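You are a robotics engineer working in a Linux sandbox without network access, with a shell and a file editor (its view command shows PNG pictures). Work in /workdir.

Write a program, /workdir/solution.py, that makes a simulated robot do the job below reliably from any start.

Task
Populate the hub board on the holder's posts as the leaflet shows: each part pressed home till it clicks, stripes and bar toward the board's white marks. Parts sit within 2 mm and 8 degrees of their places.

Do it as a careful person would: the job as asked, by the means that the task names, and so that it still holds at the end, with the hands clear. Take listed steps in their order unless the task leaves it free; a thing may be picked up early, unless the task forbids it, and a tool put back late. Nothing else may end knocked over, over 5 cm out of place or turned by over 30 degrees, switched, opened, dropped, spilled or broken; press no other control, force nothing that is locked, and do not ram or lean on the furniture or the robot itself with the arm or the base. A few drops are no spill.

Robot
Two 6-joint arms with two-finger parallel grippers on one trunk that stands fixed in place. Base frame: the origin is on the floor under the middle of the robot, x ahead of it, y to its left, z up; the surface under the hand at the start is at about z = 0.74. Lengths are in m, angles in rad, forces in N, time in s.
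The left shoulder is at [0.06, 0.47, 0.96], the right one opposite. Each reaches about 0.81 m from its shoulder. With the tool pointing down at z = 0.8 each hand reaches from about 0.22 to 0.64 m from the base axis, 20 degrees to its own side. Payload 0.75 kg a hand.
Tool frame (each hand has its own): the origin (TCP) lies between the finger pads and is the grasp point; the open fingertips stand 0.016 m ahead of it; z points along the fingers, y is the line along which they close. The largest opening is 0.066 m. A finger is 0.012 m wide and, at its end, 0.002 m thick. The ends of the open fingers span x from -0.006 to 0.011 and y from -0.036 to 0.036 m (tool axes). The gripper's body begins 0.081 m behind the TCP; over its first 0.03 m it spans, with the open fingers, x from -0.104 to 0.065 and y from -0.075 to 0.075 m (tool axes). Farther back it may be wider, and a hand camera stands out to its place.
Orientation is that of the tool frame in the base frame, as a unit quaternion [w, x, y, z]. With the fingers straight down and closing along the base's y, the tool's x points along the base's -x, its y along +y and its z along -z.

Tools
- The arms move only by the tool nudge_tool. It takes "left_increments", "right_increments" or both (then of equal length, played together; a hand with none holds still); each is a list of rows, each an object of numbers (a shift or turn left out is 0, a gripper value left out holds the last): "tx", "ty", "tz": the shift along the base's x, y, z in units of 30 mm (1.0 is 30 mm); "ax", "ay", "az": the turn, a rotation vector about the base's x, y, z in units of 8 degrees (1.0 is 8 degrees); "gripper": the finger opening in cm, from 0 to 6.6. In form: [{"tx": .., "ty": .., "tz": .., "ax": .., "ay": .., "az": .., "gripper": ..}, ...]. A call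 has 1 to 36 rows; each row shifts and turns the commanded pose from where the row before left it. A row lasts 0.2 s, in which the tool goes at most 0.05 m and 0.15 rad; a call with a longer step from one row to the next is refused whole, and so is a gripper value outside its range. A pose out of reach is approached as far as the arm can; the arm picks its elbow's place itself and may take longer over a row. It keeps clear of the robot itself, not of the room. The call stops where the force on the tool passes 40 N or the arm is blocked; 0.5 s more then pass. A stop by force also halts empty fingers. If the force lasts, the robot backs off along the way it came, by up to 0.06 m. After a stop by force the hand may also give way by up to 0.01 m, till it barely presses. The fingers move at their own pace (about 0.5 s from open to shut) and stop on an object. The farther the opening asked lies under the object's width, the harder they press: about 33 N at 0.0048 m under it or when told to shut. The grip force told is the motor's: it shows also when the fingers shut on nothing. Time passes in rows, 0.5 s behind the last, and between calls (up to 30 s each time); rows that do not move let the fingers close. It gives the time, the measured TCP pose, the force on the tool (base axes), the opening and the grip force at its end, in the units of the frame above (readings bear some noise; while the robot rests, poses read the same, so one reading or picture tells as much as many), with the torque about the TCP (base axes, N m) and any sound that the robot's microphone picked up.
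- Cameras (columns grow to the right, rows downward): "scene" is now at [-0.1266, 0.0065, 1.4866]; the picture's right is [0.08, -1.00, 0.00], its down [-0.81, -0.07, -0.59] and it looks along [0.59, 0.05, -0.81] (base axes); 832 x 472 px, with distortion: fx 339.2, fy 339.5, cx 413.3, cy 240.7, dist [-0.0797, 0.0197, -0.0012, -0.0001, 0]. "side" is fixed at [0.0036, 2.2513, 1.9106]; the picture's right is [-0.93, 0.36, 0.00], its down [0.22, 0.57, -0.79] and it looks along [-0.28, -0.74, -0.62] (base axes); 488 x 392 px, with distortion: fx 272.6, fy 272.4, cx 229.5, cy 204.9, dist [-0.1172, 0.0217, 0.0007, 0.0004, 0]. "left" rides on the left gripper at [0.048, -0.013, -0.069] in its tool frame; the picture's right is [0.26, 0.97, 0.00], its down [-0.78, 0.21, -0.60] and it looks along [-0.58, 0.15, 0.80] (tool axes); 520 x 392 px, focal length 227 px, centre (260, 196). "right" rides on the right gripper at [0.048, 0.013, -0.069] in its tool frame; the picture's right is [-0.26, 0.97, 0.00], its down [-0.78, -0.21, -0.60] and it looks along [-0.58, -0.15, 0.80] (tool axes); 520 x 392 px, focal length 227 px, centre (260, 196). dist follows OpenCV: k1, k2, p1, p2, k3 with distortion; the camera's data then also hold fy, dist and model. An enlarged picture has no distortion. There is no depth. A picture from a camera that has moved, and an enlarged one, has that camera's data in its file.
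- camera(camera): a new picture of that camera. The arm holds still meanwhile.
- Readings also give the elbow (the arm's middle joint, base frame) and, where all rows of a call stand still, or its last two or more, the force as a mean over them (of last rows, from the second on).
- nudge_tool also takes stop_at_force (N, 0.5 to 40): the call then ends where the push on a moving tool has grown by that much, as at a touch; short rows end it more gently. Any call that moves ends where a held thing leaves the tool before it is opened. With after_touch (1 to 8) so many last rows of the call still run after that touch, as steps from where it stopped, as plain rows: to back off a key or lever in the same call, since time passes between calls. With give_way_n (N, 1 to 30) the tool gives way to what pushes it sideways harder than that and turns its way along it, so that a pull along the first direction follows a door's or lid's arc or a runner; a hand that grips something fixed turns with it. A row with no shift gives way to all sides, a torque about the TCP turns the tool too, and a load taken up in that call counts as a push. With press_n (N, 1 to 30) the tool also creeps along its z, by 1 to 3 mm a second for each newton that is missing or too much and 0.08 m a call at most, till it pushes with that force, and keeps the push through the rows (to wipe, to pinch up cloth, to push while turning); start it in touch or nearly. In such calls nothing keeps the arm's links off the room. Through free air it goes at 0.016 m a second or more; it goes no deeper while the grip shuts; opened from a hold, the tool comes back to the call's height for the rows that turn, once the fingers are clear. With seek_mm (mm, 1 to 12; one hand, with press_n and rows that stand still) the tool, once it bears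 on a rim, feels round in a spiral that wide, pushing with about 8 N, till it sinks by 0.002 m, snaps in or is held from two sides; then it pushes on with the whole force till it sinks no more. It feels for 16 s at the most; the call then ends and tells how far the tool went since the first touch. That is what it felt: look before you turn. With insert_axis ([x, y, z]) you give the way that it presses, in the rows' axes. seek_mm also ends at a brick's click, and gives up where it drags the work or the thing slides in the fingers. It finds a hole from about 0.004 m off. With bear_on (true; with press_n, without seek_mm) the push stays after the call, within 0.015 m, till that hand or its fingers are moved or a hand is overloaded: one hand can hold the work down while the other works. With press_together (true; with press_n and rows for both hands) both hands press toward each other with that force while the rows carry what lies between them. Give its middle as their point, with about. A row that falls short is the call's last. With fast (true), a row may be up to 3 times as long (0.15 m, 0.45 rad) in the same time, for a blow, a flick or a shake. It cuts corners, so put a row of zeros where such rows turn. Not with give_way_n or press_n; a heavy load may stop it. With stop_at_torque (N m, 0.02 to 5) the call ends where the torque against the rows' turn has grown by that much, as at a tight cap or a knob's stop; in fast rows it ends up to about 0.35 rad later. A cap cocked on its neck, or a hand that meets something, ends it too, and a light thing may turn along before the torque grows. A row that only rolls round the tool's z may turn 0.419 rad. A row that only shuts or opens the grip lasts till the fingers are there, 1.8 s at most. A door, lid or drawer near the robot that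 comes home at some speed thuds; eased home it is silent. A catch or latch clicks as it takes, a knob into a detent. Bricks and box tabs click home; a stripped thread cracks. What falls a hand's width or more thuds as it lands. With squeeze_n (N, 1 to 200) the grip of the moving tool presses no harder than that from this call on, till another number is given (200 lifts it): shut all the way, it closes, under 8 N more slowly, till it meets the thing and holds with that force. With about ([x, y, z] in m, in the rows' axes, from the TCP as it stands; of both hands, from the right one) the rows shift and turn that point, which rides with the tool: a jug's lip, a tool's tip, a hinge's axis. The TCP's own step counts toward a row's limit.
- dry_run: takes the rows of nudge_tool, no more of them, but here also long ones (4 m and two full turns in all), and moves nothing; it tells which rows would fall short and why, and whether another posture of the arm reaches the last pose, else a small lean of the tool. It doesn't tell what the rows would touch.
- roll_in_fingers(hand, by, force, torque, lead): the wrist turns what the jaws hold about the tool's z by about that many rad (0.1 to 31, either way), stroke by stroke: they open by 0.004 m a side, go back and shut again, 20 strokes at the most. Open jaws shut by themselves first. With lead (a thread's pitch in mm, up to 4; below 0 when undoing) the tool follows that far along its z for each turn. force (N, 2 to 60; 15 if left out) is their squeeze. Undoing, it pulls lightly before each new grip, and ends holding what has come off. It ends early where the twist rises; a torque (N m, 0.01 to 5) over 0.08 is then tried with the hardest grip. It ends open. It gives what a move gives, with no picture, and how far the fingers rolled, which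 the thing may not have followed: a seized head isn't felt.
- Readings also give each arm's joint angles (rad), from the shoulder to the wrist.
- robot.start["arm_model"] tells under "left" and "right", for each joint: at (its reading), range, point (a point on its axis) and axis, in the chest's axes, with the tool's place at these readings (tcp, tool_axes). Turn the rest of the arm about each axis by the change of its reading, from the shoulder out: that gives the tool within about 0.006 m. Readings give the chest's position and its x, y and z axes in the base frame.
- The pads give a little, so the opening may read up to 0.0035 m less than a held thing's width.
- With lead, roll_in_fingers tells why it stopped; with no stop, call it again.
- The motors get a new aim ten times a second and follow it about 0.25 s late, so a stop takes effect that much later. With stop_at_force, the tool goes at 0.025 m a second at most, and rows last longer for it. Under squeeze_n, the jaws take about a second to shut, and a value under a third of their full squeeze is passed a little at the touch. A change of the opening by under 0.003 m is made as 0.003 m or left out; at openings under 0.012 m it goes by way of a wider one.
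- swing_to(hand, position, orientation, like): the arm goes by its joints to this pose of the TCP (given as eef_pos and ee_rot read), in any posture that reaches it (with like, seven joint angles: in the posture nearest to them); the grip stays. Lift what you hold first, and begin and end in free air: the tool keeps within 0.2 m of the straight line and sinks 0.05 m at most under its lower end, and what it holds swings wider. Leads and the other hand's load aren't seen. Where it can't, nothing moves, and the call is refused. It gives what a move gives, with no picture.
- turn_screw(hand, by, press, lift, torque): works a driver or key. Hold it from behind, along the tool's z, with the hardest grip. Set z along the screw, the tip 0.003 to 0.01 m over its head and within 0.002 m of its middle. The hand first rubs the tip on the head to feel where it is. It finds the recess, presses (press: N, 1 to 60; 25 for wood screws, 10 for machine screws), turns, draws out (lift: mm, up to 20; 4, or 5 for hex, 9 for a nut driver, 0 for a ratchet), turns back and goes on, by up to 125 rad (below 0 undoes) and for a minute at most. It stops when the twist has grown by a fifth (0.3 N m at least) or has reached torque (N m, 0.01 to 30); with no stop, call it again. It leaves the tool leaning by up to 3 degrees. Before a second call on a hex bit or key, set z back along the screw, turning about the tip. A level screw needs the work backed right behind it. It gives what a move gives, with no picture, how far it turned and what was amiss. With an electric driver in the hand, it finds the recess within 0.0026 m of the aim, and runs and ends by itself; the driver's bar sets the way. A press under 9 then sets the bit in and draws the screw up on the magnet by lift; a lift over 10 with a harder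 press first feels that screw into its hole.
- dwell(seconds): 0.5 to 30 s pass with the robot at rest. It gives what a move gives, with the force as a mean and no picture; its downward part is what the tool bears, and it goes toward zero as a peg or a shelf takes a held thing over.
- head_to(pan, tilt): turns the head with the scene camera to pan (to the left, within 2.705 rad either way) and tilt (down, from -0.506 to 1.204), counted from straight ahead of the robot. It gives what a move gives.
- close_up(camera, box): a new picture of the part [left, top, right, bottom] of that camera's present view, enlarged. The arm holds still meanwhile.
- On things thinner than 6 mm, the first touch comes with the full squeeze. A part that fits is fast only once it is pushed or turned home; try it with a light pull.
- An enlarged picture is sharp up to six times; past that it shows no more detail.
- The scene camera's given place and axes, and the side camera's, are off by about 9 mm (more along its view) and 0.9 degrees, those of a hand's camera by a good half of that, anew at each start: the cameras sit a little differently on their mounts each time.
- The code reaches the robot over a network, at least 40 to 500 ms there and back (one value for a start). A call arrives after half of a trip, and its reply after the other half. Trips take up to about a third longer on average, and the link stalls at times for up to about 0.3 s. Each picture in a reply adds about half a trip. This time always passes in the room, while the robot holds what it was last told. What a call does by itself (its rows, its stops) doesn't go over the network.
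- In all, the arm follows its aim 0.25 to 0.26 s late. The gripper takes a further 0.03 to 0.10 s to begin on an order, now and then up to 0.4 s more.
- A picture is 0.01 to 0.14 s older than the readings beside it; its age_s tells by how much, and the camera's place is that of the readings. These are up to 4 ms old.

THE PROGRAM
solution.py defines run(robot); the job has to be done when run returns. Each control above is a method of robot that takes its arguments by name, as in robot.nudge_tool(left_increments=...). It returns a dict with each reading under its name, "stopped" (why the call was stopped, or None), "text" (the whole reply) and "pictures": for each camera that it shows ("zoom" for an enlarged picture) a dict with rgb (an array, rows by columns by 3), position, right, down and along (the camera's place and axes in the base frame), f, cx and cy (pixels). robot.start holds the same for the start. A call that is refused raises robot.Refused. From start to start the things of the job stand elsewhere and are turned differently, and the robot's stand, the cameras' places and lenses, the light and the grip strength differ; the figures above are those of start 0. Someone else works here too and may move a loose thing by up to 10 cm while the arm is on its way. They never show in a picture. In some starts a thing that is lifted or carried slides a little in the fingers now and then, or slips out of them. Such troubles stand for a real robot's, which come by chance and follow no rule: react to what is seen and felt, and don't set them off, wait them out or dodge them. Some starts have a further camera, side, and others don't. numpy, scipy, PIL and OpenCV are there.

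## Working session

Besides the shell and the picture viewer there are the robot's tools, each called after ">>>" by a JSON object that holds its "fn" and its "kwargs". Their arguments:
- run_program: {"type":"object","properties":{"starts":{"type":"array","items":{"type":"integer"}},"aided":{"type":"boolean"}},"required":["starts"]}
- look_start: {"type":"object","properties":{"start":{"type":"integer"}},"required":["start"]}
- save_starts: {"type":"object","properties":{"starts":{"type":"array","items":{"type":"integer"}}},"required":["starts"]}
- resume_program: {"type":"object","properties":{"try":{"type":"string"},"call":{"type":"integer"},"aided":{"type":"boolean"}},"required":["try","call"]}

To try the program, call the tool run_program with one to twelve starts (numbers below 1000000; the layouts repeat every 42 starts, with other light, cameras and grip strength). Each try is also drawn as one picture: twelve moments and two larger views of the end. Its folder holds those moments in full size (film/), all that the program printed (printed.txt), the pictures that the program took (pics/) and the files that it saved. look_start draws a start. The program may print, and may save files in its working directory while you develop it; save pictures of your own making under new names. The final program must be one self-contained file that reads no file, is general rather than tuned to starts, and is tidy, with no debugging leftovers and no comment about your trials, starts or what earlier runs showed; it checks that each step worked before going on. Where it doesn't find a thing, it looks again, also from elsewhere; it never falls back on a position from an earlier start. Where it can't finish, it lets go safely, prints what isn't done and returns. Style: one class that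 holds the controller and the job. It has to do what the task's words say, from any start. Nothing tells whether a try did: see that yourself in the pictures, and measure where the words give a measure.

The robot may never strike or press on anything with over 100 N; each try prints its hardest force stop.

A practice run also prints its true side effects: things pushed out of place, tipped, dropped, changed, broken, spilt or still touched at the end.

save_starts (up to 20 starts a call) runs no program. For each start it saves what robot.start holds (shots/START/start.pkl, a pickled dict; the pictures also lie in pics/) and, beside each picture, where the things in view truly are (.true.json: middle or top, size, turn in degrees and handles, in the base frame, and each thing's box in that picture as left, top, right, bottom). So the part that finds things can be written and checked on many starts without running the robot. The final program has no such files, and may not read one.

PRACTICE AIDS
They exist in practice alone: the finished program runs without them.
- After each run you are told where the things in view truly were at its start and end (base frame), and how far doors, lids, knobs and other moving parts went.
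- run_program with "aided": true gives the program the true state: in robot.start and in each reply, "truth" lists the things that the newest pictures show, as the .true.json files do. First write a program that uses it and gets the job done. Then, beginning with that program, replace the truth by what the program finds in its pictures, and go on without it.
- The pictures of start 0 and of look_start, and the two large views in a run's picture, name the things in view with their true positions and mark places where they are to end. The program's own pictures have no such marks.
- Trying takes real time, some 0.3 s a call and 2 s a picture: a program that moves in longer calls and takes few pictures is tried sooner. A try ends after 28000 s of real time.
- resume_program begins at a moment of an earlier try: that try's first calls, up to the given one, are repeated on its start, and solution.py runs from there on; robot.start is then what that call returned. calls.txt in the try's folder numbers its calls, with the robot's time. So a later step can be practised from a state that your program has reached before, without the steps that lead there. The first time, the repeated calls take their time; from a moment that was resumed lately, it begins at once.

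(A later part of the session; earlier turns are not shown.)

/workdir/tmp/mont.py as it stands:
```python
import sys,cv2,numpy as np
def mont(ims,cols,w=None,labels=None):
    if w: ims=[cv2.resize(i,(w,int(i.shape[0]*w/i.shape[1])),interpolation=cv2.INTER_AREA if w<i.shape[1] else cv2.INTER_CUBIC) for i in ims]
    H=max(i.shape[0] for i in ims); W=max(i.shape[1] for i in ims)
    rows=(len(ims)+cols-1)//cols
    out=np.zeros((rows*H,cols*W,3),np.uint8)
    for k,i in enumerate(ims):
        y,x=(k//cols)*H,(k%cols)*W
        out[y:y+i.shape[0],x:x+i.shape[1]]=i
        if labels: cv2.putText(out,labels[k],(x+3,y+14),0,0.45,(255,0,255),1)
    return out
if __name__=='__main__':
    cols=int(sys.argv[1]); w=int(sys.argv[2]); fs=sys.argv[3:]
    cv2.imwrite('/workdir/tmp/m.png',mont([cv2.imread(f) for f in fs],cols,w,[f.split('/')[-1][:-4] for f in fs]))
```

```bash
cd /workdir && cat src/b_kit.py; cat dev/wrap.py; cat tmp/ed.py; cat tmp/sum.sh
```

```text
# ---------------------------------------------------------------- the kit

TABLE, MAT_TOP, FOAM_TOP, HOLDER_TOP, BOARD_ON_RISERS, BOARD_ON_POSTS = 740., 750., 757.8, 753., 765.6, 768.4
SAFE_HEIGHT = 800.          # the hand's outline stays above this while it swings
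MAT_SIZE, FOAM_SIZE, HOLDER_SIZE, BOARD_SIZE = (440, 300), (112, 116), (150, 140), (120, 110)
BOARD_START, HOLDER_PLACE = (-150, 75), (0, 30)
RISER_SIZE, RISER_PLACES = (12, 84), ((-178, 75), (-122, 75))
FOAM_PLACE = {'left foam': (-150, -72), 'right foam': (150, -40)}
FOAM_SEATS = {'left foam': 'fuse usb fuse host fuse small_cap usb small_cap fuse',
              'right foam': 'fuse coil usb jack chip small_cap small_cap usb fuse'}
POSTS = np.array([(u, v, 0.) for u in (-55, 55) for v in (-50, 50)])
HEADER_SIZE, HEADER_OFFSET, CHIP_SEAT = (21.4, 3., 8.5), 7.62, (0, 40)


def pair(x):
    return [(-x, 0), (x, 0)]


# size: the body; pins and fine: places of the long and the short pins; hole: radii of a long pin and its hole;
# outline: what the board prints round the seat; turns: how many ways round the part may sit.
PARTS = {name: Record(**{'round': False, 'fine': [], 'turns': 1, 'colour': None, **data}) for name, data in dict(
    chip=dict(size=(22, 19, 4.1), pins=[(2.54 * (i - 3.5), s * HEADER_OFFSET) for i in range(8) for s in (-1, 1)],
              hole=(.34, .5), outline=(23.8, 20.8), colour='green'),
    crystal=dict(size=(10.3, 4, 13), pins=pair(2.44), hole=(.37, .65), outline=(12.6, 5.9), turns=2),
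    fuse=dict(size=(8.4, 4, 8.55), pins=pair(2.54), hole=(.38, .65), outline=(9.9, 5.8), turns=2, colour='red'),
    small_cap=dict(size=(7.8, 7.8, 12.25), pins=pair(1.75), hole=(.35, .65), outline=(5.7,), round=True, colour='blue'),
    coil=dict(size=(12, 12, 14), pins=pair(3.75), hole=(.42, .65), outline=(6.75,), round=True, turns=2,
              colour='copper'),
    large_cap=dict(size=(12.2, 12.2, 20.3), pins=pair(2.5), hole=(.4, .65), outline=(7.95,), round=True,
                   colour='black'),
    jack=dict(size=(9.6, 10, 14.1), pins=pair(3.2) + [(0, 3.2)], hole=(.57, .9), outline=(11.5, 11.4),
              colour='black'),
    host=dict(size=(12, 10.8, 15.55), pins=pair(5.4), fine=list(product((-1.25, 1.25), (1.2, 3.4))),
              hole=(.58, .9), outline=(13.4, 12.3)),
    usb=dict(size=(14.25, 6.2, 14.5), pins=pair(6.5), fine=[(x, 2) for x in (-3.5, -1, 1, 3.5)],
             hole=(.55, .9), outline=(15.4, 7.3)),
).items()}
PIN_LENGTH, FINE_LENGTH, CHIP_PIN_LENGTH, CHIP_SPACER = 4.35, 3.5, 5.5, 2.5

COLUMNS = (-42, -14, 14, 42)
STEPS = [[('chip', *CHIP_SEAT), ('crystal', 0, 16)],
         [('fuse', u, -23) for u in COLUMNS],
         [('small_cap', u, -4) for u in COLUMNS],
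         [('coil', 30, 17), ('large_cap', -30, 17)],
         [('jack', 37, 41), ('host', -37, 41)],
         [('usb', u, -42) for u in COLUMNS]]
SEATS = [seat for step in STEPS for seat in step]


def pin_length(kind):
    return CHIP_PIN_LENGTH if kind == 'chip' else PIN_LENGTH


def seat_pose(seat):
    """Where a part sits when it is home, in the board's frame."""
    kind, u, v = seat
    return shift([u, v, HEADER_SIZE[2] if kind == 'chip' else 0])


def hole_pattern(seats):
    return np.array([(u + x, v + y, 0) for kind, u, v in seats for x, y in PARTS[kind].pins + PARTS[kind].fine])


HOLES = {name: hole_pattern([(kind, 40 * (i % 3 - 1), 42 * (1 - i // 3)) for i, kind in enumerate(kinds.split())])
         for name, kinds in FOAM_SEATS.items()}
HOLES['board on risers'] = HOLES['board'] = hole_pattern(SEATS[1:])

# ---------------------------------------------------------------- edge models
# An edge element is a row: place (3), tangent (3), radius if it is the limb of a rounded shape, weight.


def line(a, b, weight=1., limb=0., step=1.2):
    a, b = np.array(a, float), np.array(b, float)
    n = max(1, round(norm(b - a) / step))
    along = (np.arange(n) + .5) / n
    return np.c_[a + along[:, None] * (b - a), np.tile([*unit(b - a), limb, weight * norm(b - a) / n], (n, 1))]


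def limbs(a, b, radius, weight=1.):
    return np.vstack([line(a, b, weight, side * radius, 1.) for side in (-1, 1)])


def ring(radius, centre, weight=1., arc=(0, 2 * np.pi), step=1.2):
    length = radius * (arc[1] - arc[0])
    n = max(round(length / step), round(1.3 * (arc[1] - arc[0])))
    angle = arc[0] + (np.arange(n) + .5) * (arc[1] - arc[0]) / n
    return np.c_[centre + radius * direction(angle), direction(angle + np.pi / 2),
                 np.tile([0, weight * length / n], (n, 1))]


def rectangle(size, centre, weight=1., step=1.4):
    corners = [centre + np.array([i * size[0], j * size[1], 0]) / 2 for i, j in ((-1, -1), (1, -1), (1, 1), (-1, 1))]
    return np.vstack([line(corners[i - 1], corners[i], weight, step=step) for i in range(4)])


def box(size, foot=ORIGIN, weight=1., bevel=0.):
    corners = np.stack(grid((-1, 1), (-1, 1), (-1, 1)), -1) * (np.array(size) / 2 - bevel) + foot + size[2] / 2 * EZ
    ends = [(corners[i], corners[i | bit]) for i in range(8) for bit in (1, 2, 4) if not i & bit]
    return np.vstack([limbs(a, b, bevel, weight) if bevel else line(a, b, weight, step=1.4) for a, b in ends])


def pin_edges(places, radius, length, weight):
    edges = np.vstack([limbs((x, y, .4 - length), (x, y, -.3), radius, weight) for x, y in places])
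    edges[:, 6] *= np.clip((edges[:, 2] + length) / 2.2 + .25, 0, 1)
    return edges


def block(size, foot=ORIGIN):
    """An upright box as a solid: x, y, bottom, top, half width, half depth (0 for a cylinder)."""
    return foot[0], foot[1], foot[2], foot[2] + size[2], size[0] / 2, size[1] / 2


def edge_model(edges, solids=(), middle=ORIGIN, paint=(), stripe=()):
    """Edges that the solids can hide; those of a stripe, printed round the z axis, also fade toward the limb."""
    return Record(edges=np.vstack([*edges, *stripe]).astype(np.float32), plain=sum(map(len, edges)), solids=solids,
                  middle=np.array(middle, float), paint=paint)


def sleeve(radius, angles, heights):
    """Points on a cylinder, each with its normal."""
    angle, z = grid(angles, heights)
    return np.c_[radius * direction(angle) + np.outer(z, EZ), direction(angle)]


def faces(size, foot=ORIGIN):
    """Points on a box, each with its normal."""
    a, b = grid((-.6, 0, .6), (-.6, 0, .6))
    return np.vstack([np.c_[(side * n + np.outer(a, np.roll(n, 1)) + np.outer(b, np.roll(n, 2)) + EZ) * size / 2 + foot,
                            np.tile(side * n, (len(a), 1))] for n in np.eye(3) for side in (-1, 1)])


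@lru_cache(None)
def part_model(kind):
    """Edges, solids and patches of colour (colour, weight, points with normals) of a part."""
    part = PARTS[kind]
    (width, depth, height), radius = part.size, part.size[0] / 2
    edges = [pin_edges(part.pins, part.hole[0], pin_length(kind), {'chip': .4, 'coil': 2.5}.get(kind, 1.5))]
    solids, paint, stripe, circle = [block(part.size)], [], [], np.arange(12) * np.pi / 6
    if part.fine:
        edges += [pin_edges(part.fine, .31, FINE_LENGTH, 1.5), rectangle(part.size, (height - 8.8) * EZ, .3)]
    if kind == 'chip':
        card, feet = (width, depth, height - CHIP_SPACER), [s * HEADER_OFFSET * EY for s in (-1, 1)]
        blocks = [(card, CHIP_SPACER * EZ), ((9.9, 3.9, 1.6), np.array([.9, 0, height]))]
        blocks += [((20.3, 2.54, CHIP_SPACER), foot) for foot in feet]
        edges += [box(*piece, weight) for piece, weight in zip(blocks, (1, .4, .6, .6))]
        edges += [rectangle((3.2, 11.2), np.array([-9, 0, height]))]
        solids = [block(*piece) for piece in blocks]
        bar = np.array([(-9, y, height, 0, 0, 1) for y in np.linspace(-4, 4, 9)])
        paint = [('green', 8, faces((width - 3, depth, card[2]), CHIP_SPACER * EZ)), ('white', 25, bar), ('dim', 25, bar * [-1, 1, 1, 1, 1, 1])]
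    elif kind == 'crystal':
        x = (width - depth) / 2
        for r, z, weight in ((2., height, 1), (2.35, 0, 1), (2.35, .8, .5)):
            edges += [line((-x, s * r, z), (x, s * r, z), weight) for s in (-1, 1)]
            edges += [ring(r, (s * x, 0, z), weight, (-s * np.pi / 2, (2 - s) * np.pi / 2)) for s in (-1, 1)]
        edges += [limbs((s * x, 0, .8), (s * x, 0, height), 2.) for s in (-1, 1)]
        solids = [(0, 0, 0, height, x + .2, 2.)] + [(s * x, 0, 0, height, 2., 0) for s in (-1, 1)]
    elif kind == 'coil':
        flanges = ((0, 2.5), (height - 2.5, height))
        edges += [ring(radius, z * EZ) for z in np.ravel(flanges)] + [limbs(a * EZ, b * EZ, radius) for a, b in flanges]
        edges += [limbs(2.5 * EZ, (height - 2.5) * EZ, 5.65, .5)]
        solids = [(0, 0, a, b, radius, 0) for a, b in flanges] + [(0, 0, 0, height, 5.65, 0)]
        paint = [('copper', 20, sleeve(5.65, circle, (4, 6, 8, 10)))]
    elif part.round:
        half, low, high, disc = .6, 2.5 + radius / 10, height - .65, radius - .7
        chord = np.array([.18, np.sqrt(1 - .18 ** 2), 0]) * disc + height * EZ
        edges += [limbs(2.5 * EZ, (height - .5) * EZ, radius), limbs(.5 * EZ, 1.3 * EZ, radius), ring(radius - .35, .1 * EZ),
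                  ring(radius - .15, 2.3 * EZ, .5), ring(radius - .2, (height - .3) * EZ, .7),
                  ring(disc, height * EZ, 1, (1.4, 2 * np.pi - 1.4)), line(chord, chord * [1, -1, 1], 3)]
        stripe = [ring(radius, z * EZ, 1, (-half, half)) for z in (low, high)]
        stripe += [line(radius * direction(a) + low * EZ, radius * direction(a) + high * EZ) for a in (-half, half)]
        solids, levels = [(0, 0, .3, height - .1, radius - .2, 0)], np.linspace(low + 1, high - 1, 5)
        paint = [(part.colour, 20, sleeve(radius, circle[2:-1], levels)),
                 ('white', 15, sleeve(radius, (-.35, 0, .35), levels)),
                 ('dim', 15, sleeve(radius, np.pi + np.array([-.35, 0, .35]), levels))]
    elif kind == 'fuse':
        edges += [box(part.size, bevel=.4)]
        solids = [block((width, depth - .5, height - .5), .25 * EZ), block((width - .5, depth, height - .5), .25 * EZ),
                  block((width - .5, depth - .5, height))]
        paint = [('red', 20, faces(part.size))]
    else:
        edges += [box(part.size)]
        paint = [('black', 15, faces(part.size))] if kind == 'jack' else []
    return edge_model(edges, solids, (height - pin_length(kind)) / 2 * EZ, paint, stripe)


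@lru_cache(None)
def board_model(filled=()):
    """The board's print and headers, with the parts that fill these seats standing in the way."""
    feet = [np.r_[CHIP_SEAT, 0] + s * HEADER_OFFSET * EY for s in (-1, 1)]
    edges = [box(HEADER_SIZE, foot, .7) for foot in feet] + [ring(4., post, .5) for post in POSTS]
    edges += [rectangle(BOARD_SIZE, ORIGIN, .2, 2.)]
    for kind, u, v in SEATS:
        part, centre = PARTS[kind], np.array([u, v, 0.])
        for size in (np.array(part.outline) + margin * len(part.outline) for margin in (-.2, .2)):
            edges += [rectangle(size, centre, .4) if len(size) == 2 else ring(size[0], centre, .4, step=1.5)]
        if kind != 'chip':
            for places, r, weight in ((part.pins, part.hole[1], 1), (part.fine, .5, .3)):
                for x, y in places:
                    edges += [ring(r, centre + (x, y, 0), 2), ring(r + .6, centre + (x, y, 0), weight)]
    solids = [block(HEADER_SIZE, foot) for foot in feet]
    for seat in filled:
        x, y, low, high, a, b = block(PARTS[seat[0]].size, seat_pose(seat)[:3, 3] - .3 * EZ)
        solids.append((x, y, low, high, a, 0 if PARTS[seat[0]].round else b))
    return edge_model(edges, solids)


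def finger_model(gap):
    edges, corners = [], ((0, 0), (1, 0), (1, 1), (0, 1))
    for side, i in product((-1, 1), range(4)):
        end = finger_point(side, gap, *corners[i], 0.)
        edges += [line(finger_point(side, gap, *corners[i - 1], 0.), end, 1.5, step=.9),
                  line(end, finger_point(side, gap, *corners[i], 16.), .7)]
    return edge_model(edges, middle=TIP)


@lru_cache(None)
def holder_model():
    thickness = HOLDER_TOP - MAT_TOP
    return edge_model([box((*HOLDER_SIZE, thickness), -thickness * EZ)], [block((*HOLDER_SIZE, thickness), -thickness * EZ)])


@lru_cache(None)
def hull_points(kind):
    """Points whose hull is the part."""
    points = [(x, y, -pin_length(kind)) for x, y in PARTS[kind].pins]
    for x, y, bottom, top, a, b in part_model(kind).solids:
        rim = np.stack(grid((-a, a), (-b, b), [0]), -1) if b else a * direction(np.arange(24) * np.pi / 12)
        points += [*(rim + (x, y, bottom)), *(rim + (x, y, top))]
    return np.array(points)


def middle_of(kind, T):
    return apply(T, part_model(kind).middle)


def resting_faces(kind):
    """The directions, in a part's frame, that can point up while it rests."""
    if kind == 'chip':
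        return np.array([EZ, -EZ, EY, -EY, EX, -EX])
    count = 18 if PARTS[kind].round else 4
    return np.vstack([direction(np.arange(count) * 2 * np.pi / count), -EZ, EZ])


@lru_cache(None)
def resting_attitudes(kind):
    up = resting_faces(kind)
    return (spin(EZ, np.arange(45) * 2 * np.pi / 45)[:, None] @ inverse(frame(up, np.roll(up, 1, 1) + .01))).reshape(-1, 4, 4)


def levelling(kind, T):
    """The rotation vectors that would lay a part, at each of these poses, on the nearest face."""
    up, faces = T[..., 2, :3], resting_faces(kind)
    face = faces[np.argmax(up @ faces.T, -1)]
    if PARTS[kind].round:
        face = np.where(face[..., 2:] == 0, unit(up * [1, 1, 0]), face)
    return np.cross((T[..., :3, :3] @ face[..., None])[..., 0], EZ)
"""dev wrapper: logs calls/pictures, checkpoints"""
import sys,os,traceback; sys.path.insert(0,'/workdir/dev')
from dbg import *
import main
class Counted:
    def __init__(s,robot,n=0): s._r=robot; s.n=n; s.start=robot.start; s.Refused=robot.Refused; s.last=robot.start
    def __getattr__(s,k):
        f=getattr(s._r,k)
        def g(**kw):
            r=f(**kw); s.n+=1; s.last=r; return r
        return g
def fmt(T): return '%s h%.0f'%(np.round(T[:3,3],1),np.degrees(heading(T)))
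class Dev(HubAssembler):
    def __init__(s,robot,ck=None):
        s.moves=[]; s.t0=time.time(); s.L=open('log.txt','w',buffering=1); s.depth=0; s.fits=[]; s.keep=True
        if ck:
            n,st=pickle.load(open(ck,'rb')); s.robot=Counted(robot,n); s.__dict__.update({'losses':[],**st}); s.map_room()
        else: super().__init__(Counted(robot))
        for name in('refine',):
            f=getattr(main,name); f=getattr(f,'orig',f)
            def g(model,T,views,*a,f=f,**k):
                r=f(model,T,views,*a,**k); s.fits.append((model,r[0],views)); s.fits=s.fits[-20:]; return r
            g.orig=f; setattr(main,name,g)
    def log(s,*a): print('%d t%.0f'%(s.robot.n,s.reply['t']),*a,file=s.L)
    def picture(s,camera,point=None,span=None):
        p=super().picture(camera,point,span); p.hand=camera; p.n=s.robot.n; p.point=point; p.truth=s.robot.last.get('truth')
        if camera in HANDS: p.tool=s.tool(camera); p.gap=s.arms[camera].gap; p.tools={h:(s.tool(h),s.arms[h].gap,copy.deepcopy(s.arms[h].part)) for h in HANDS}
        if s.keep: pickle.dump(p,open('p%04d.pkl'%p.n,'wb'))
        return p
    def send(s,hand,aims=(),gap=None,rest=0):
        a=s.arms[hand]; q0=a.q.copy(); aim0=a.aim.copy()
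        try: super().send(hand,aims,gap,rest)
        finally:
            s.moves.append(dict(n=s.robot.n,t=s.reply['t'],h=hand,q0=q0,aim0=aim0,aims=np.array(aims),q=a.q.copy(),F=a.force,gap=a.gap,tool=s.tool(hand),bias=a.bias))
            for l in s.reply['text'].split('\n'):
                if not l.startswith(('t:','left_','right_','chest','head','left joints allow','right joints allow','stops so far')): s.log('TEXT',l[:300])
    def settle(s,hand,T,way,tol):
        n=len(s.moves)
        try: super().settle(hand,T,way,tol)
        finally: s.log('  settle',hand[0],tol,' '.join('%.1f,%.1f,%.1f'%tuple(apply(m['tool'],TIP)-apply(T,TIP)) for m in s.moves[n:]))
    def shot(s,tag,fit=None):
        model,f,views=fit or s.fits[-1]
        cv2.imwrite('f%04d_%s.jpg'%(s.robot.n,tag),np.hstack([np.vstack([v.image[...,::-1],overlay(v,[(model,f.pose)])]) for v in views]))
    def examine(s,point,kinds):
        s.fits=[]; r,b=super().examine(point,kinds)
        best=sorted(s.fits,key=lambda f:-f[1].score/len(f[2]))
        name={id(part_model(k)):k for k in PARTS}
        s.log('examine',point.round(),r and '%s %s %s beside %.2f'%(r.kind,middle_of(r.kind,r.pose).round(1),r.pose[2,:3].round(2),b.strength),' '.join('%s:%.0f/%.2f'%(name[id(m)],f.score/len(v),f.share) for m,f,v in best[:3]))
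        if best: s.shot('ex',best[0])
        s.fits=[]
        return r,b
    def sight_board(s,b): r=super().sight_board(b); s.log('board',r is not None and (fmt(r),r[2,:2].round(3))); return r
    def sight_holder(s): r=super().sight_holder(); s.log('holder',fmt(r),s.fits[-1][1].share); s.shot('holder'); return r
    def fit_fingers(s,h): super().fit_fingers(h); F=s.arms[h].fingers; s.log('fingers',h,apply(F,TIP)-TIP,twist(F),[round(f[1].share,2) for f in s.fits[-2:]]); s.shot('fing')
    def fit_hold(s,hand,views):
        p=s.arms[hand].part; h0=p.hold.copy(); n=len(s.fits); r=super().fit_hold(hand,views); f=s.fits[-1][1]
        s.log('  hold',hand[0],p.kind,r,'views',len(views),'share %.2f len %.0f'%(f.share,f.length),'d',middle_of(p.kind,p.hold)-middle_of(p.kind,h0),'rot',twist(p.hold@inverse(h0)),'mid',middle_of(p.kind,p.hold),'gap %.1f'%s.arms[hand].gap,'bite',np.ravel(bite(p.kind,p.hold[None])))
        cv2.imwrite('f%04d_hold.jpg'%s.robot.n,np.hstack([np.vstack([v.image[...,::-1],overlay(v,[(part_model(p.kind),s.tool(hand)@p.hold if r else f.pose),(finger_model(s.arms[hand].gap),s.tool(hand))]+[(board_model(s.filled),s.plates['board'])]*(v.doubt==.08))]) for v in views])); return r
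    def pick_up(s,plan):
        k=plan.pick; s.log('PICK',plan.hand,plan.part.kind,middle_of(plan.part.kind,plan.part.pose).round(),'cost %.1f own %.1f'%(plan.cost,k.cost),'rough'*plan.rough,'tilt %.0f'%np.degrees(np.arccos(-k.tool[2,2])),'hz %.2f'%k.hold[2,2],'w',k.width,k.travel,'bite',np.ravel(bite(plan.part.kind,k.hold[None])))
        super().pick_up(plan)
    def close_on(s,hand,T,width,*a):
        if s.fits: s.log('  last fit %.2f'%s.fits[-1][1].share); s.shot('close')
        try: super().close_on(hand,T,width,*a)
        finally: s.log('  closed gap %.1f for %.1f'%(s.arms[hand].gap,width),'err',apply(inverse(T)@s.tool(hand),TIP)-TIP,twist(inverse(T)@s.tool(hand)))
    def put_down(s,hand): s.log('PUT',hand); super().put_down(hand)
    def hand_over(s,g,m): s.log('HANDOVER from',g,'cost %.1f offer %.1f'%(m.cost,m.offer.cost),'at',s.tool(g,m.q)[:3,3].round(),'w',m.offer.width); super().hand_over(g,m)
    def insert(s,hand,seat,o):
        s.log('INSERT',hand,seat,'cost %.1f tilt %.0f q3 %.2f'%(o.cost,np.degrees(np.arccos(-o.tool[2,2])),s.solve(hand,o.tool)[2]),'travel',o.travel); super().insert(hand,seat,o); s.log('  inserted',seat in s.filled,len(s.filled))
    def measure_at_seat(s,hand,seat):
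        b=s.plates['board']; s.fits=[]
        try: super().measure_at_seat(hand,seat)
        finally:
            D=inverse(b)@s.plates['board']; O=min((inverse(T)@s.tool(hand)@s.arms[hand].part.hold for T in s.seat_poses(seat)),key=lambda D:norm(twist(D)))
            s.log('  board d',D[:3,3],twist(D)*1e3,'share',s.fits and round(s.fits[0][1].share,2),'| tips',apply(O,-pin_length(seat[0])*EZ),'rot',twist(O))
    def feel_in(s,hand,home,w):
        n=len(s.moves); p=s.arms[hand].part
        try: super().feel_in(hand,home,w)
        finally: s.log('  feel',' '.join('%.1f,%.1f,%.1f/%.0f/%.0fN'%(*(apply(m['tool']@p.hold,-pin_length(p.kind)*EZ)-home[:3,3]),1e3*twist(inverse(home)@m['tool']@p.hold)[2],m['F'][2]) for m in s.moves[n:]))
    def press(s,hand,point,way):
        n=len(s.moves); a=apply(s.tool(hand),point)
        try: super().press(hand,point,way)
        finally: s.log('  press way %.1f'%way,' '.join('%.1f,%.1f,%.1f/%.0fN'%(*(apply(m['tool'],point)-a),m['F'][2]) for m in s.moves[n:]))
    def persist(s,tries,step,*a):
        def f(*a):
            try: return step(*a)
            except (RuntimeError,s.robot.Refused) as e: s.log('TROUBLE',e); raise
            finally:
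                if s.robot.n!=getattr(s,'lastck',-1): s.lastck=s.robot.n; s.checkpoint(step.__name__)
        super().persist(tries,f,*a)
    def assemble(s,first=0):
        try: super().assemble()
        except Exception: s.log(traceback.format_exc()); s.checkpoint('err'); print('CRASH')
        s.log('END',len(s.filled))
    def attempt(s,n,step,*a):
        try: s.persist(n,step,*a); return True
        except RuntimeError as e: s.log('GIVE UP',step.__name__,a,e)
        except Exception: s.log(traceback.format_exc()); s.checkpoint('err'); print('CRASH')
    def explore(s,first=0,limit=3900,seats=None,tries=14):
        import shutil; shutil.copy('/workdir/dev/main.py','main_used.txt')
        for n,step,*a in ((4,s.calibrate),(4,s.survey,set(PARTS),.17),(12,s.bring_near),(14,s.mount_board),(4,s.survey,set(PARTS),.12),(12,s.bring_near))[first:]:
            s.log('STAGE',step.__name__,dict(s.missing()))
            if not s.attempt(n,step,*a) and step!=s.bring_near: return
        for seat in s.open_seats()[:seats]:
            if s.reply['t']>limit: break
            s.log('STAGE',seat,dict(s.missing()))
            if not s.attempt(tries,s.advance,seat): s.attempt(4,s.stand_clear)
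        s.attempt(4,s.stand_clear); s.log('END',len(s.filled)); print('filled',len(s.filled))
    def state(s): return {k:v for k,v in s.__dict__.items() if k not in('robot','L','moves','t0','fits','depth','keep','reliefs','ground')}
    def checkpoint(s,name):
        pickle.dump((s.robot.n,s.state()),open('ck_%04d_%s.pkl'%(s.robot.n,name),'wb')); pickle.dump(s.moves,open('moves.pkl','wb'))
        s.log('CK real %.0f'%(time.time()-s.t0))
import copy
def sub(p,a,b,n=1):
    p='/workdir/src/'+[f for f in __import__('os').listdir('/workdir/src') if f.startswith(p)][0] if len(p)==1 else p
    s=open(p).read(); assert a in s,(p,a[:60]); open(p,'w').write(s.replace(a,b,n))
def between(p,a,b,new):
    p='/workdir/src/'+[f for f in __import__('os').listdir('/workdir/src') if f.startswith(p)][0] if len(p)==1 else p
    s=open(p).read(); i=s.index(a); k=s.index(b,i) if b else len(s); open(p,'w').write(s[:i]+new+s[k:])
#!/bin/sh
grep "STAGE\|PICK\|HANDOVER\|INSERT\|PUT\|TROUBLE\|GIVE UP\|END\|Error" runs/$1/log.txt | sed "s/STAGE/\n@/; s/ bite.*//; s/ travel.*//; s/HANDOVER from/HO/; s/ at \[.*//; s/INSERT \([lr]\)[a-z]* ([^)]*)/INS \1/; s/ own / o/; s/ cost / c/; s/ tilt / t/; s/ offer.*//; s/left/l/; s/right/r/; s/TROUBLE/!!/; s/\. \+/ /g; s/\.\]/]/; s/[{}']//g" | awk '{k=$0; sub(/^[0-9]+ t[0-9]+ /,"",k); sub(/ c[0-9].*/,"",k); if(k==p||k==pp){c++} else {if(c) printf " x%d;", c; c=0; if($0~/^@/) printf "\n%s ::", substr($0,1,50); else {sub(/ t[0-9]+ /," ",$0); printf " %s;", substr($0,1,85)}}; pp=p; p=k} END{print ""}'
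```

```bash
cd /workdir && cat src/c_vision.py; cat dev/dbg.py
```

```text
# ---------------------------------------------------------------- pictures
# A picture has rgb, a camera matrix K and the camera's pose. A view is a piece of it, seen square on
# and scaled to mm at a point of interest, with its edge elements.

def project(picture, points):
    p = apply(inverse(picture.camera), points) @ picture.K.T
    return p[..., :2] / p[..., 2:]


def on_plane(picture, pixels, height):
    rays = np.c_[pixels, np.ones(len(pixels))] @ (picture.camera[:3, :3] @ np.linalg.inv(picture.K)).T
    return picture.camera[:3, 3] + rays * (height - picture.camera[2, 3]) / rays[:, 2:]


def warp(picture, matrix, size, rgb=None):
    """The picture resampled by a map from new to old pixels, and where it has content."""
    rgb = picture.rgb.astype(np.float32) if rgb is None else rgb
    image = cv2.warpPerspective(rgb, matrix, size, flags=cv2.INTER_CUBIC | cv2.WARP_INVERSE_MAP,
                                borderMode=cv2.BORDER_REPLICATE)
    inside = cv2.warpPerspective(np.ones(rgb.shape[:2], np.uint8), matrix, size,
                                 flags=cv2.INTER_NEAREST | cv2.WARP_INVERSE_MAP)
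    return np.clip(image, 0, 255), cv2.erode(inside, np.ones((7, 7)))


def from_above(picture, plane, size):
    """A map of the picture on a plane, one pixel to the mm, with the plane's origin in its middle."""
    T = inverse(picture.camera) @ plane @ shift(np.r_[-np.array(size) / 2, 0])
    return warp(picture, picture.K @ T[:3, [0, 1, 3]], size)


def colour_match(rgb, colour):
    """From 1 where pixels have this colour to -1 where they do not."""
    r, g, b = np.moveaxis(rgb, -1, 0)
    total = r + g + b + 30
    value = {'red': lambda: np.minimum((r - g) / total - .17, .1 - (g - b) / total) / .04,
             'copper': lambda: np.minimum((r - g) / total - .12, (g - b) / total - .05) / .04,
             'blue': lambda: ((b - g) / total - .22) / .06,
             'mat': lambda: ((b - r) / total - .07) / .04,
             'yellow': lambda: np.minimum((g - b) / total - .15, (r - g) / total + .03) / .04,
             'green': lambda: ((g - np.maximum(r, b)) / total - .04) / .04,
             'black': lambda: np.log(330 / total) / .3}[colour]()
    return np.clip(value, -1, 1)


def view_of(picture, point, half=22., doubt=.4):
    """The view of what lies within half of a point; doubt tells how far its aim may be off."""
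    centre, n = picture.camera[:3, 3], 352
    camera, distance, pitch = frame(point - centre, picture.camera[:3, 0], centre), norm(point - centre), 2 * half / n
    K = np.array([[distance / pitch, 0, n / 2 - .5], [0, distance / pitch, n / 2 - .5], [0, 0, 1]])
    density, rgb = picture.K[0, 0] / K[0, 0], picture.rgb.astype(np.float32)
    if density > 1.2:
        rgb = cv2.GaussianBlur(rgb, (0, 0), .45 * density)
    image, inside = warp(picture, picture.K @ (inverse(picture.camera) @ camera)[:3, :3] @ np.linalg.inv(K), (n, n), rgb)
    blur = max(1., 1 / density)
    smooth = cv2.GaussianBlur(np.sqrt(image + 8), (0, 0), .9 * blur)
    gx, gy = (cv2.Sobel(smooth, -1, a, 1 - a) / 8 for a in (1, 0))
    xx, yy, xy = (gx * gx).sum(2), (gy * gy).sum(2), (gx * gy).sum(2)
    slope = np.sqrt(np.hypot(xx - yy, 2 * xy))
    row, column = np.nonzero((slope > .03 / blur) & (inside > 0))
    normal = direction(.5 * np.arctan2(2 * xy, xx - yy)[row, column])[:, :2]
    far_before, before, peak, after, far_after = (
        map_coordinates(slope, [row + o * normal[:, 1], column + o * normal[:, 0]], order=1)
        for o in (-3.5 * blur, -1, 0, 1, 3.5 * blur))
    sharp = (peak - np.minimum(far_before, far_after)) * blur
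    keep = (peak > before) & (peak >= after) & (sharp > max(.05, 3 * np.median(slope) * blur)) & (sharp > .45 * peak * blur)
    offset = (before - after) / (2 * (before + after - 2 * peak) - 1e-9)
    points = (np.c_[column, row] + offset[:, None] * normal - n / 2 + .5) * pitch
    return Record(camera=camera, distance=distance, half=half, pitch=pitch, image=image.astype(np.uint8), inside=inside,
                  points=np.vstack([points[keep], (999, 999)]), normals=np.vstack([normal[keep], (1, 0)]),
                  strength=np.r_[np.sqrt(np.minimum(sharp[keep] / .25, 1)), 0], trees={}, doubt=doubt,
                  screens=placed(inverse(camera), picture.screens))


def sample(view, layer, uv):
    index = np.clip(((uv + view.half) / view.pitch).astype(int), 0, len(layer) - 1)
    return layer[index[..., 1], index[..., 0]]


def in_view(view, points):
    seen = apply(inverse(view.camera), points)
    return seen[..., :2] / seen[..., 2:] * view.distance


def within(corners, points, margin):
    """Whether points of a plane lie in the hull of some corners, widened by a margin."""
    sides = ConvexHull(corners).equations
    return (points @ sides[:, :2].T + sides[:, 2]).max(1) < margin


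def busyness(view, points):
    """The length of the edges round each point, as far as they do not all run the same way."""
    weight = np.exp(-cdist(in_view(view, points), view.points, 'sqeuclidean') / 72) * view.strength * view.pitch
    return weight.sum(1) - np.abs(weight @ (view.normals @ [1, 1j]) ** 2)


def in_sight(view, uv):
    return (np.abs(uv).max(-1) < view.half) * sample(view, view.inside, uv)


def nearest_edge(view, uv, normals, scale):
    """Distance to, and index of, the view's nearest edge element of like direction."""
    def key(p, n):
        return np.concatenate([p, scale * (n[..., :1] ** 2 - n[..., 1:] ** 2), 2 * scale * n[..., :1] * n[..., 1:]], -1)
    if scale not in view.trees:
        view.trees[scale] = cKDTree(key(view.points, view.normals))
    distance, index = view.trees[scale].query(key(uv, normals), distance_upper_bound=2 * scale)
    return np.minimum(distance, 99), np.minimum(index, len(view.points) - 1)


def behind_solids(solids, points, rays):
    """Whether the rays from these points run into one of a model's solids."""
    hidden, skin = np.zeros(points.shape[:-1], bool), .12
    rays = np.where(np.abs(rays) < 1e-6, 1e-6, rays)
    for x, y, bottom, top, a, b in solids:
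        p = points - np.float32([x, y, (bottom + top) / 2])
        halves = {2: (top - bottom) / 2, 0: a, 1: b} if b else {2: (top - bottom) / 2}
        spans = [(-p[..., i] / rays[..., i], (half - skin) / np.abs(rays[..., i])) for i, half in halves.items()]
        if not b:
            flat = (rays[..., :2] ** 2).sum(-1)
            middle = -(p * rays)[..., :2].sum(-1) / flat
            square = middle ** 2 - ((p[..., :2] ** 2).sum(-1) - (a - skin) ** 2) / flat
            spans.append((middle, np.sign(square) * np.sqrt(np.abs(square))))
        hidden |= np.min([m + w for m, w in spans], 0) > np.maximum(np.max([m - w for m, w in spans], 0), 0)
    return hidden


def behind_screens(screens, eye, points, skin=.25):
    """Whether points are hidden from an eye by a convex screen such as a finger."""
    rays = (points - eye).astype(np.float32)
    hidden = np.zeros(rays.shape[:-1], bool)
    for normals, offsets in screens:
        slope = rays @ normals.T.astype(np.float32)
        cut = (offsets - skin - eye @ normals.T).astype(np.float32) / np.where(np.abs(slope) < 1e-6, 1e-6, slope)
        hidden |= np.minimum(np.where(slope > 0, cut, 9).min(-1), .994) > np.where(slope < 0, cut, 0).max(-1)
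    return hidden


def draw(model, T, view):
    """Places, normals, visible weights and camera coordinates of a model's edges at the poses T."""
    edges, local = model.edges, (inverse(view.camera) @ T).astype(np.float32)
    rays = inverse(local)[:, None, :3, 3].astype(np.float32) - edges[:, :3]
    points = edges[:, :3] + edges[:, 6:7] * unit(np.cross(edges[:, 3:6], rays))
    seen = points @ local[:, :3, :3].transpose(0, 2, 1) + local[:, None, :3, 3]
    tangent = edges[:, 3:6] @ local[:, :3, :3].transpose(0, 2, 1)
    uv = seen[..., :2] / seen[..., 2:]
    along = tangent[..., :2] - uv * tangent[..., 2:]
    hidden = behind_solids(model.solids, points, rays) | behind_screens(view.screens, ORIGIN, seen)
    weight = edges[:, 7] * norm(along) * ~hidden
    facing = (unit(edges[model.plain:, :3] * [1, 1, 0]) * unit(rays[:, model.plain:])).sum(-1)
    weight[:, model.plain:] *= np.clip(3 * facing - .6, 0, 1)
    return uv * view.distance, unit(along)[..., ::-1] * [-1, 1], weight, seen


def paint_score(model, T, views):
    """How well the model's patches of colour agree with the views; white and dim count against the first patch."""
    score = np.zeros(len(T))
    for view in views:
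        local, base = inverse(view.camera) @ T, None
        for colour, weight, patch in model.paint:
            seen, normals = apply(local, patch[:, :3]), patch[:, 3:] @ local[:, :3, :3].transpose(0, 2, 1)
            uv = seen[..., :2] / seen[..., 2:] * view.distance
            facing = np.maximum(-(normals * unit(seen)).sum(-1) - .2, 0)
            facing = facing * in_sight(view, uv) * ~behind_screens(view.screens, ORIGIN, seen, -.4)
            rgb = sample(view, view.image, uv).astype(float)
            level = np.log(rgb.min(-1) + 10)
            if base is None:
                match, base = colour_match(rgb, colour), ((facing * level).sum(1) + 1.2) / (facing.sum(1) + .3)
            else:
                match = np.clip((level - base[:, None] - .45) / .3, -1, 1)
                match = match if colour == 'white' else -2 * np.maximum(match, 0)
            score += weight * (facing * match).sum(1) / np.maximum(facing.sum(1), .15 * len(patch))
    return score


def refine(model, T, views, widths=(1, 1, .6, .6, .35, .35, .2, .2), doubt=None):
    """Draw the poses T onto the views' edges; doubt is their covariance (turn, then shift).

    The results come best first, each with its score and the share of its edges that were found.
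    """
    start, T, n = T, T.copy(), 6 + 2 * len(views)
    prior = np.diag(np.r_[np.zeros(6), np.repeat([(.15 / view.doubt) ** 2 for view in views], 2)])
    prior = np.tile(prior, (len(T), 1, 1))
    if doubt is not None:
        prior[:, :6, :6] = .15 ** 2 * np.linalg.inv(doubt)
    state = np.zeros((len(T), n))
    for width in np.multiply(widths, max(views[0].pitch / .15, 1)):
        middle = apply(T, model.middle)
        state[:, :6] = np.c_[twist(T @ inverse(start)), middle - apply(start, model.middle)]
        A, b = prior + np.diag([20.] * 3 + [.5] * (n - 3)), -(prior @ state[..., None])[..., 0]
        found = total = 0
        for i, view in enumerate(views):
            uv, normals, weight, seen = draw(model, T, view)
            uv = uv + state[:, None, 6 + 2 * i:8 + 2 * i]
            weight = weight * in_sight(view, uv)
            distance, index, use = np.full(weight.shape, 99.), np.zeros(weight.shape, int), weight > 0
            distance[use], index[use] = nearest_edge(view, uv[use], normals[use], max(1.5 * width, .4))
            pull = np.exp(-.5 * (distance / width) ** 2) * view.strength[index] * weight
            across = np.concatenate([normals, -(normals * uv).sum(-1, keepdims=True) / view.distance], -1)
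            across = across * view.distance / seen[..., 2:] @ view.camera[:3, :3].T
            J = np.zeros(weight.shape + (n,))
            J[..., :3], J[..., 3:6] = np.cross(apply(view.camera, seen) - middle[:, None], across), across
            J[..., 6 + 2 * i:8 + 2 * i] = normals
            A += (J * pull[..., None]).transpose(0, 2, 1) @ J
            b += np.einsum('hn,hnj->hj', pull * ((view.points[index] - uv) * normals).sum(-1), J)
            found, total = found + pull.sum(1), total + weight.sum(1)
        step = np.linalg.solve(A, b[..., None])[..., 0]
        T, state = shift(step[:, 3:6]) @ about(turn(step[:, :3]), middle) @ T, state + step
    score = found - .25 * total + paint_score(model, T, views) - 20 * np.einsum('hi,hij,hj->h', state, prior, state)
    return [Record(pose=T[i], score=score[i], share=found[i] / (total[i] + 1e-6), length=total[i])
            for i in np.argsort(-score)]


def search(model, T, views, reach, cell=.75, keep=16):
    """The most promising of the poses T, each shifted by up to reach to where it fits best."""
    k = int(np.ceil(reach / cell))
    steps = np.stack(grid(*[np.arange(-k, k + 1)] * 3), -1)
    steps = steps[norm(steps) <= k]
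    scores = -.1 * norm(steps).astype(np.float32)
    for view in views:
        n = int(2 * view.half / cell)
        uv = np.stack(np.meshgrid(*[(np.arange(n) + .5) * cell - view.half] * 2), -1)
        shape, turns = (8, n, n, 2), direction(np.arange(8) * np.pi / 8)[:, None, None, :2]
        distance, index = nearest_edge(view, np.broadcast_to(uv, shape), np.broadcast_to(turns, shape), cell * 4 / 3)
        field = (np.exp(-.5 * (distance / cell) ** 2) * view.strength[index] - .3) * in_sight(view, uv)
        field = np.pad(field.astype(np.float32), ((0, 0), (k, k), (k, k)))
        windows = np.lib.stride_tricks.sliding_window_view(field, (2 * k + 1,) * 2, (1, 2)).reshape(8 * n * n, -1)
        uv, normals, weight, _ = draw(model, T, view)
        i, j = np.nonzero(weight * (np.abs(uv).max(-1) < view.half))
        x, y = np.clip(((uv[i, j] + view.half) / cell).astype(int), 0, n - 1).T
        way = np.round(np.arctan2(normals[i, j, 1], normals[i, j, 0]) * 8 / np.pi).astype(int) % 8
        template = sparse.csr_matrix((weight[i, j].astype(np.float32), (i, (way * n + y) * n + x)), (len(T), 8 * n * n))
        x, y = np.round(steps @ view.camera[:3, :2]).astype(int).T + k
        scores = scores + (template @ windows)[:, y * (2 * k + 1) + x]
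    T = shift(steps[scores.argmax(1)] * cell) @ T
    chosen = []
    for i in np.argsort(-scores.max(1) - paint_score(model, T, views))[:40 * keep]:
        if len(chosen) < keep and all(np.sum(T[i, :3, :3] * T[j, :3, :3]) < 2.92 for j in chosen):
            chosen.append(i)
    return T[chosen]


def register(view, model, T, reach):
    """The shift of a view, across its line of sight, by which a model shows in it; and the edge length found."""
    uv, normals, weight, _ = (a[0] for a in draw(model, T[None], view))
    use = weight * in_sight(view, uv) > 0
    uv, normals, weight = uv[use], normals[use], weight[use]
    cell = max(.25, reach / 7)
    steps = np.stack(grid(*[np.arange(-reach, reach + .01, cell)] * 2), -1)[:, None]
    distance, index = nearest_edge(view, uv + steps, np.broadcast_to(normals, (len(steps),) + uv.shape), 2 * cell)
    offset = steps[np.argmax(np.exp(-.5 * (distance / cell) ** 2) * view.strength[index] @ weight), 0]
    for width in (cell, cell / 2, cell / 2, .15 + cell / 9, .1 + cell / 9):
        distance, index = nearest_edge(view, uv + offset, normals, max(2 * width, .4))
        pull = np.exp(-.5 * (distance / width) ** 2) * view.strength[index] * weight
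        error = ((view.points[index] - uv - offset) * normals).sum(1)
        offset = offset + np.linalg.solve(normals.T * pull @ normals + .2 * np.eye(2), normals.T @ (pull * error))
    return view.camera[:3, :2] @ offset, np.linalg.eigvalsh(normals.T * pull @ normals)[0]


def track(model, T, views, reach, doubt, normal=None):
    """The fit next to a pose, which first slides, in the plane with this normal, to where the first view shows it."""
    offset, ray = register(views[0], model, T, reach)[0], views[0].camera[:3, 2]
    if normal is not None:
        offset = offset - ray * (offset @ normal) / (ray @ normal)
    return refine(model, np.array([shift(offset) @ T, T]), views, doubt=doubt)[0]


def identify(views, point, kinds, leaning):
    """The best fit of a part of one of these kinds that lies, or may also lean, near a point."""
    fits = [Record(score=-np.inf, share=0)]
    for kind in kinds:
        colour, model, T = PARTS[kind].colour, part_model(kind), resting_attitudes(kind)
        if not colour or max((colour_match(view.image.astype(float), colour) > 0).mean() for view in views) > .003:
            if leaning:
                T = np.concatenate([T, pose(Rotation.random(1500, random_state=0).as_matrix())])
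            fit = refine(model, search(model, shift(point - middle_of(kind, T)) @ T, views, 9), views)[0]
            fits.append(Record(kind=kind, pose=fit.pose, score=fit.score / len(views), share=fit.share))
    return max(fits, key=lambda fit: fit.score)


def dark_spots(picture, radius):
    level = np.log(picture.rgb.astype(np.float32).sum(2) + 20)
    level = cv2.GaussianBlur(level, (0, 0), max(.7, .45 * radius))
    disc = cv2.getStructuringElement(cv2.MORPH_ELLIPSE, (2 * int(2 * radius) + 3,) * 2)
    depth = cv2.morphologyEx(level, cv2.MORPH_CLOSE, disc) - level
    floor = np.maximum(3 * cv2.blur(depth, (int(16 * radius) + 1,) * 2), .22)
    y, x = np.add(np.nonzero(((depth == cv2.dilate(depth, np.ones((3, 3)))) & (depth > floor))[3:-3, 3:-3]), 3)
    sides = ((depth[y, x - 1], depth[y, x + 1]), (depth[y - 1, x], depth[y + 1, x]))
    return np.c_[x, y] + np.stack([(a - b) / (2 * (a + b - 2 * depth[y, x]) - 1e-6) for a, b in sides], -1)


def find_holes(picture, holes, plate):
    """The camera's pose in the frame of a plate that lies roughly as given, from its pattern of holes."""
    local = Record(camera=inverse(plate) @ picture.camera, K=picture.K)
    spots = dark_spots(picture, .7 * picture.K[0, 0] / inverse(local.camera)[2, 3])
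    flat = on_plane(local, spots, 0)[:, :2]
    flat, guesses, best = flat[norm(flat) < 110], [], None
    if len(flat) < 12:
        return None
    for angle, scale in product(np.radians(np.arange(-9, 10, 1.5)), np.arange(.82, 1.19, .03)):
        pattern = scale * apply(spin(EZ, angle), holes)
        steps = (flat[:, None] - pattern[:, :2]).reshape(-1, 2)
        cells = (steps[np.abs(steps).max(1) < 40] // 2 + 20).astype(int) @ [40, 1]
        votes = cv2.blur(np.bincount(cells, minlength=1600).reshape(40, 40).astype(np.float32), (2, 2))
        peaks = (votes * (votes == cv2.dilate(votes, np.ones((9, 9))))).ravel()
        guesses += [(peaks[i], pattern + np.r_[2 * np.array(divmod(i, 40)) - 40, 0]) for i in np.argsort(-peaks)[:3]]
    tree, seen_from = cKDTree(spots), inverse(local.camera)
    for _, pattern in sorted(guesses, key=lambda guess: -guess[0])[:60]:
        uv, r, t = project(local, pattern), twist(seen_from)[:, None], seen_from[:3, 3:].copy()
        for gate in (7, 5, 4, 3, 2, 1.2, 1.2):
            distance, index = tree.query(uv)
            near = distance < gate
            if near.sum() < 12:
                break
            _, r, t = cv2.solvePnP(holes[near], spots[index[near]], picture.K, None, r, t, True)
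            uv = cv2.projectPoints(holes, r, t, picture.K, None)[0][:, 0]
        else:
            score = np.exp(-2 * distance ** 2).sum()
            if score > (best.score if best else .6 * len(holes)):
                best = Record(score=score, camera=inverse(shift(t[:, 0]) @ turn(r[:, 0])), centre=holes[near].mean(0))
    return best


def find_corners(picture, colour, size, near, extent=(800, 640)):
    """The corners of a rectangle of this colour and size that lies in the plane of the pose near, or None."""
    image, inside = from_above(picture, near, extent)
    mask = cv2.morphologyEx(((colour_match(image, colour) > 0) * inside).astype(np.uint8), cv2.MORPH_OPEN, np.ones((3, 3)))
    mask, found = cv2.morphologyEx(mask, cv2.MORPH_CLOSE, np.ones((5, 5))), []
    for contour in cv2.findContours(mask, cv2.RETR_EXTERNAL, cv2.CHAIN_APPROX_NONE)[0]:
        centre, sides, angle = cv2.minAreaRect(contour)
        quarters = round(angle / 90)
        sides = np.roll(sides, quarters)
        misfit = np.abs(sides / size - 1).max()
        if misfit < .13:
            found.append((misfit, shift([*centre, 0]) @ spin(EZ, np.radians(angle - 90 * quarters)), sides, contour[:, 0]))
    if not found:
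        return None
    _, T, sides, contour = min(found, key=lambda plate: plate[0])
    points, lines = apply(inverse(T), np.c_[contour, 0 * contour[:, 0]])[:, :2], []
    for axis, sign in ((1, -1), (0, 1), (1, 1), (0, -1)):
        along, out = points[:, 1 - axis], sign * points[:, axis]
        slope, level = grid(np.linspace(-.06, .06, 41), sides[axis] / 2 - np.arange(0, 14, .5))
        best = np.argmax(np.exp(-(out - level[:, None] - slope[:, None] * along) ** 2).sum(1))
        lines.append(np.r_[np.roll([sign, -slope[best]], axis), -level[best] - .5])
    corners = np.cross(np.roll(lines, 1, 0), lines)
    return apply(near @ shift(np.r_[-np.array(extent) / 2, 0]) @ T, corners / corners[:, 2:] - EZ)


def plate_pose(corners):
    return frame(EZ, corners[1] + corners[2] - corners[0] - corners[3], corners.mean(0))


def camera_by_corners(picture, seen, true):
    """The pose from which a picture was taken, given where it seems to show some corners and where they are."""
    start = inverse(picture.camera)
    _, r, t = cv2.solvePnP(true, project(picture, seen), picture.K, None, twist(start)[:, None], start[:3, 3:].copy(), True)
    return inverse(shift(t[:, 0]) @ turn(r[:, 0]))


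def find_clutter(picture, mat, size):
    """The outlines of large things that lie on the table beside the mat."""
    image, inside = from_above(picture, mat, size)
    u, v = np.abs(np.meshgrid(*[np.arange(n) - n / 2 for n in size]))
    beside = (inside > 0) & (u > MAT_SIZE[0] / 2 + 8) & (v < 215)
    level = np.log(cv2.GaussianBlur(image, (0, 0), 2) + 15)
    level -= np.median(level[beside & (u < MAT_SIZE[0] / 2 + 70)], 0)
    mask = (beside & (np.ptp(level, axis=2) > .35)).astype(np.uint8)
    mask = cv2.morphologyEx(cv2.morphologyEx(mask, cv2.MORPH_OPEN, np.ones((7, 7))), cv2.MORPH_CLOSE, np.ones((5, 5)))
    contours = [c[:, 0] for c in cv2.findContours(mask, cv2.RETR_EXTERNAL, cv2.CHAIN_APPROX_SIMPLE)[0] if cv2.contourArea(c) > 1500]
    return [apply(mat, np.c_[c - np.array(size) / 2, 0 * c[:, 0]]) for c in contours]


def odd_spots(picture, plane, size):
    """A map of how much each place on a plane differs from the lines of background that run through it."""
    image, inside = from_above(picture, plane, size)
    level = np.log(cv2.GaussianBlur(image, (0, 0), .8) + 15)
    level = level + 1.5 * (level - level.mean(2, keepdims=True))
    odd = np.min([norm(level - median_filter(level, shape)) for shape in ((51, 1, 1), (1, 51, 1))], 0)
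    return cv2.GaussianBlur(np.minimum(odd, .5) * inside, (0, 0), 2.5)
import sys; sys.path.insert(0,'/workdir/dev'); sys.path.insert(0,'/workdir/tmp')
import pickle,time,cv2,numpy as np
from main import *
from mont import mont
np.set_printoptions(precision=2,suppress=True,linewidth=170)
OLD=dict(scap='small_cap',lcap='large_cap',xtal='crystal')
def oldpic(p,screens=()):
    return Record(rgb=p['rgb'],K=np.array([[p['f'],0,p['cx']-.5],[0,p['f'],p['cy']-.5],[0,0,1]]),camera=pose(np.c_[p['right'],p['down'],p['along']],p['position']),screens=screens)
def overlay(view,items,scale=1,edges=False):
    im=cv2.resize(view.image,None,fx=scale,fy=scale,interpolation=cv2.INTER_CUBIC)[...,::-1].copy()
    def px(uv): return ((uv+view.half)/view.pitch*scale-.5)
    if edges:
        for p in px(view.points[:-1]): im[int(np.clip(p[1]+.5,0,len(im)-1)),int(np.clip(p[0]+.5,0,len(im)-1))]=(0,255,255)
    for j,(m,T) in enumerate(items):
        uv,n,w,_=(a[0] for a in draw(m,T[None],view))
        for p,nn,ww in zip(px(uv),n,w):
            if ww>0 and np.abs(p).max()<1e4:
                t=np.array([nn[1],-nn[0]])*1.6*scale
                cv2.line(im,tuple(np.round((p-t)*16).astype(int)),tuple(np.round((p+t)*16).astype(int)),[(0,255,0),(255,0,255),(255,255,0)][j%3],1,cv2.LINE_AA,4)
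    return im
def show(ims,cols,w=None,labels=None,name='m'): cv2.imwrite('/workdir/tmp/%s.png'%name,mont(ims,cols,w,labels))
import glob
def load(run,name):
    f=sorted(glob.glob(f'/workdir/runs/{run}/ck_*{name}*.pkl'))[-1]; j=HubAssembler.__new__(HubAssembler); j.n,st=pickle.load(open(f,'rb')); j.__dict__.update({'losses':[],**st}); j.map_room(); return j
def pic(run,n): return pickle.load(open(f'/workdir/runs/{run}/p{n:04d}.pkl','rb'))
def pics(run,a,b): return [pickle.load(open(g,'rb')) for g in sorted(glob.glob(f'/workdir/runs/{run}/p[0-9]*.pkl')) if a<=int(g[-8:-4])<=b]
def moves(run): return pickle.load(open(f'/workdir/runs/{run}/moves.pkl','rb'))
```

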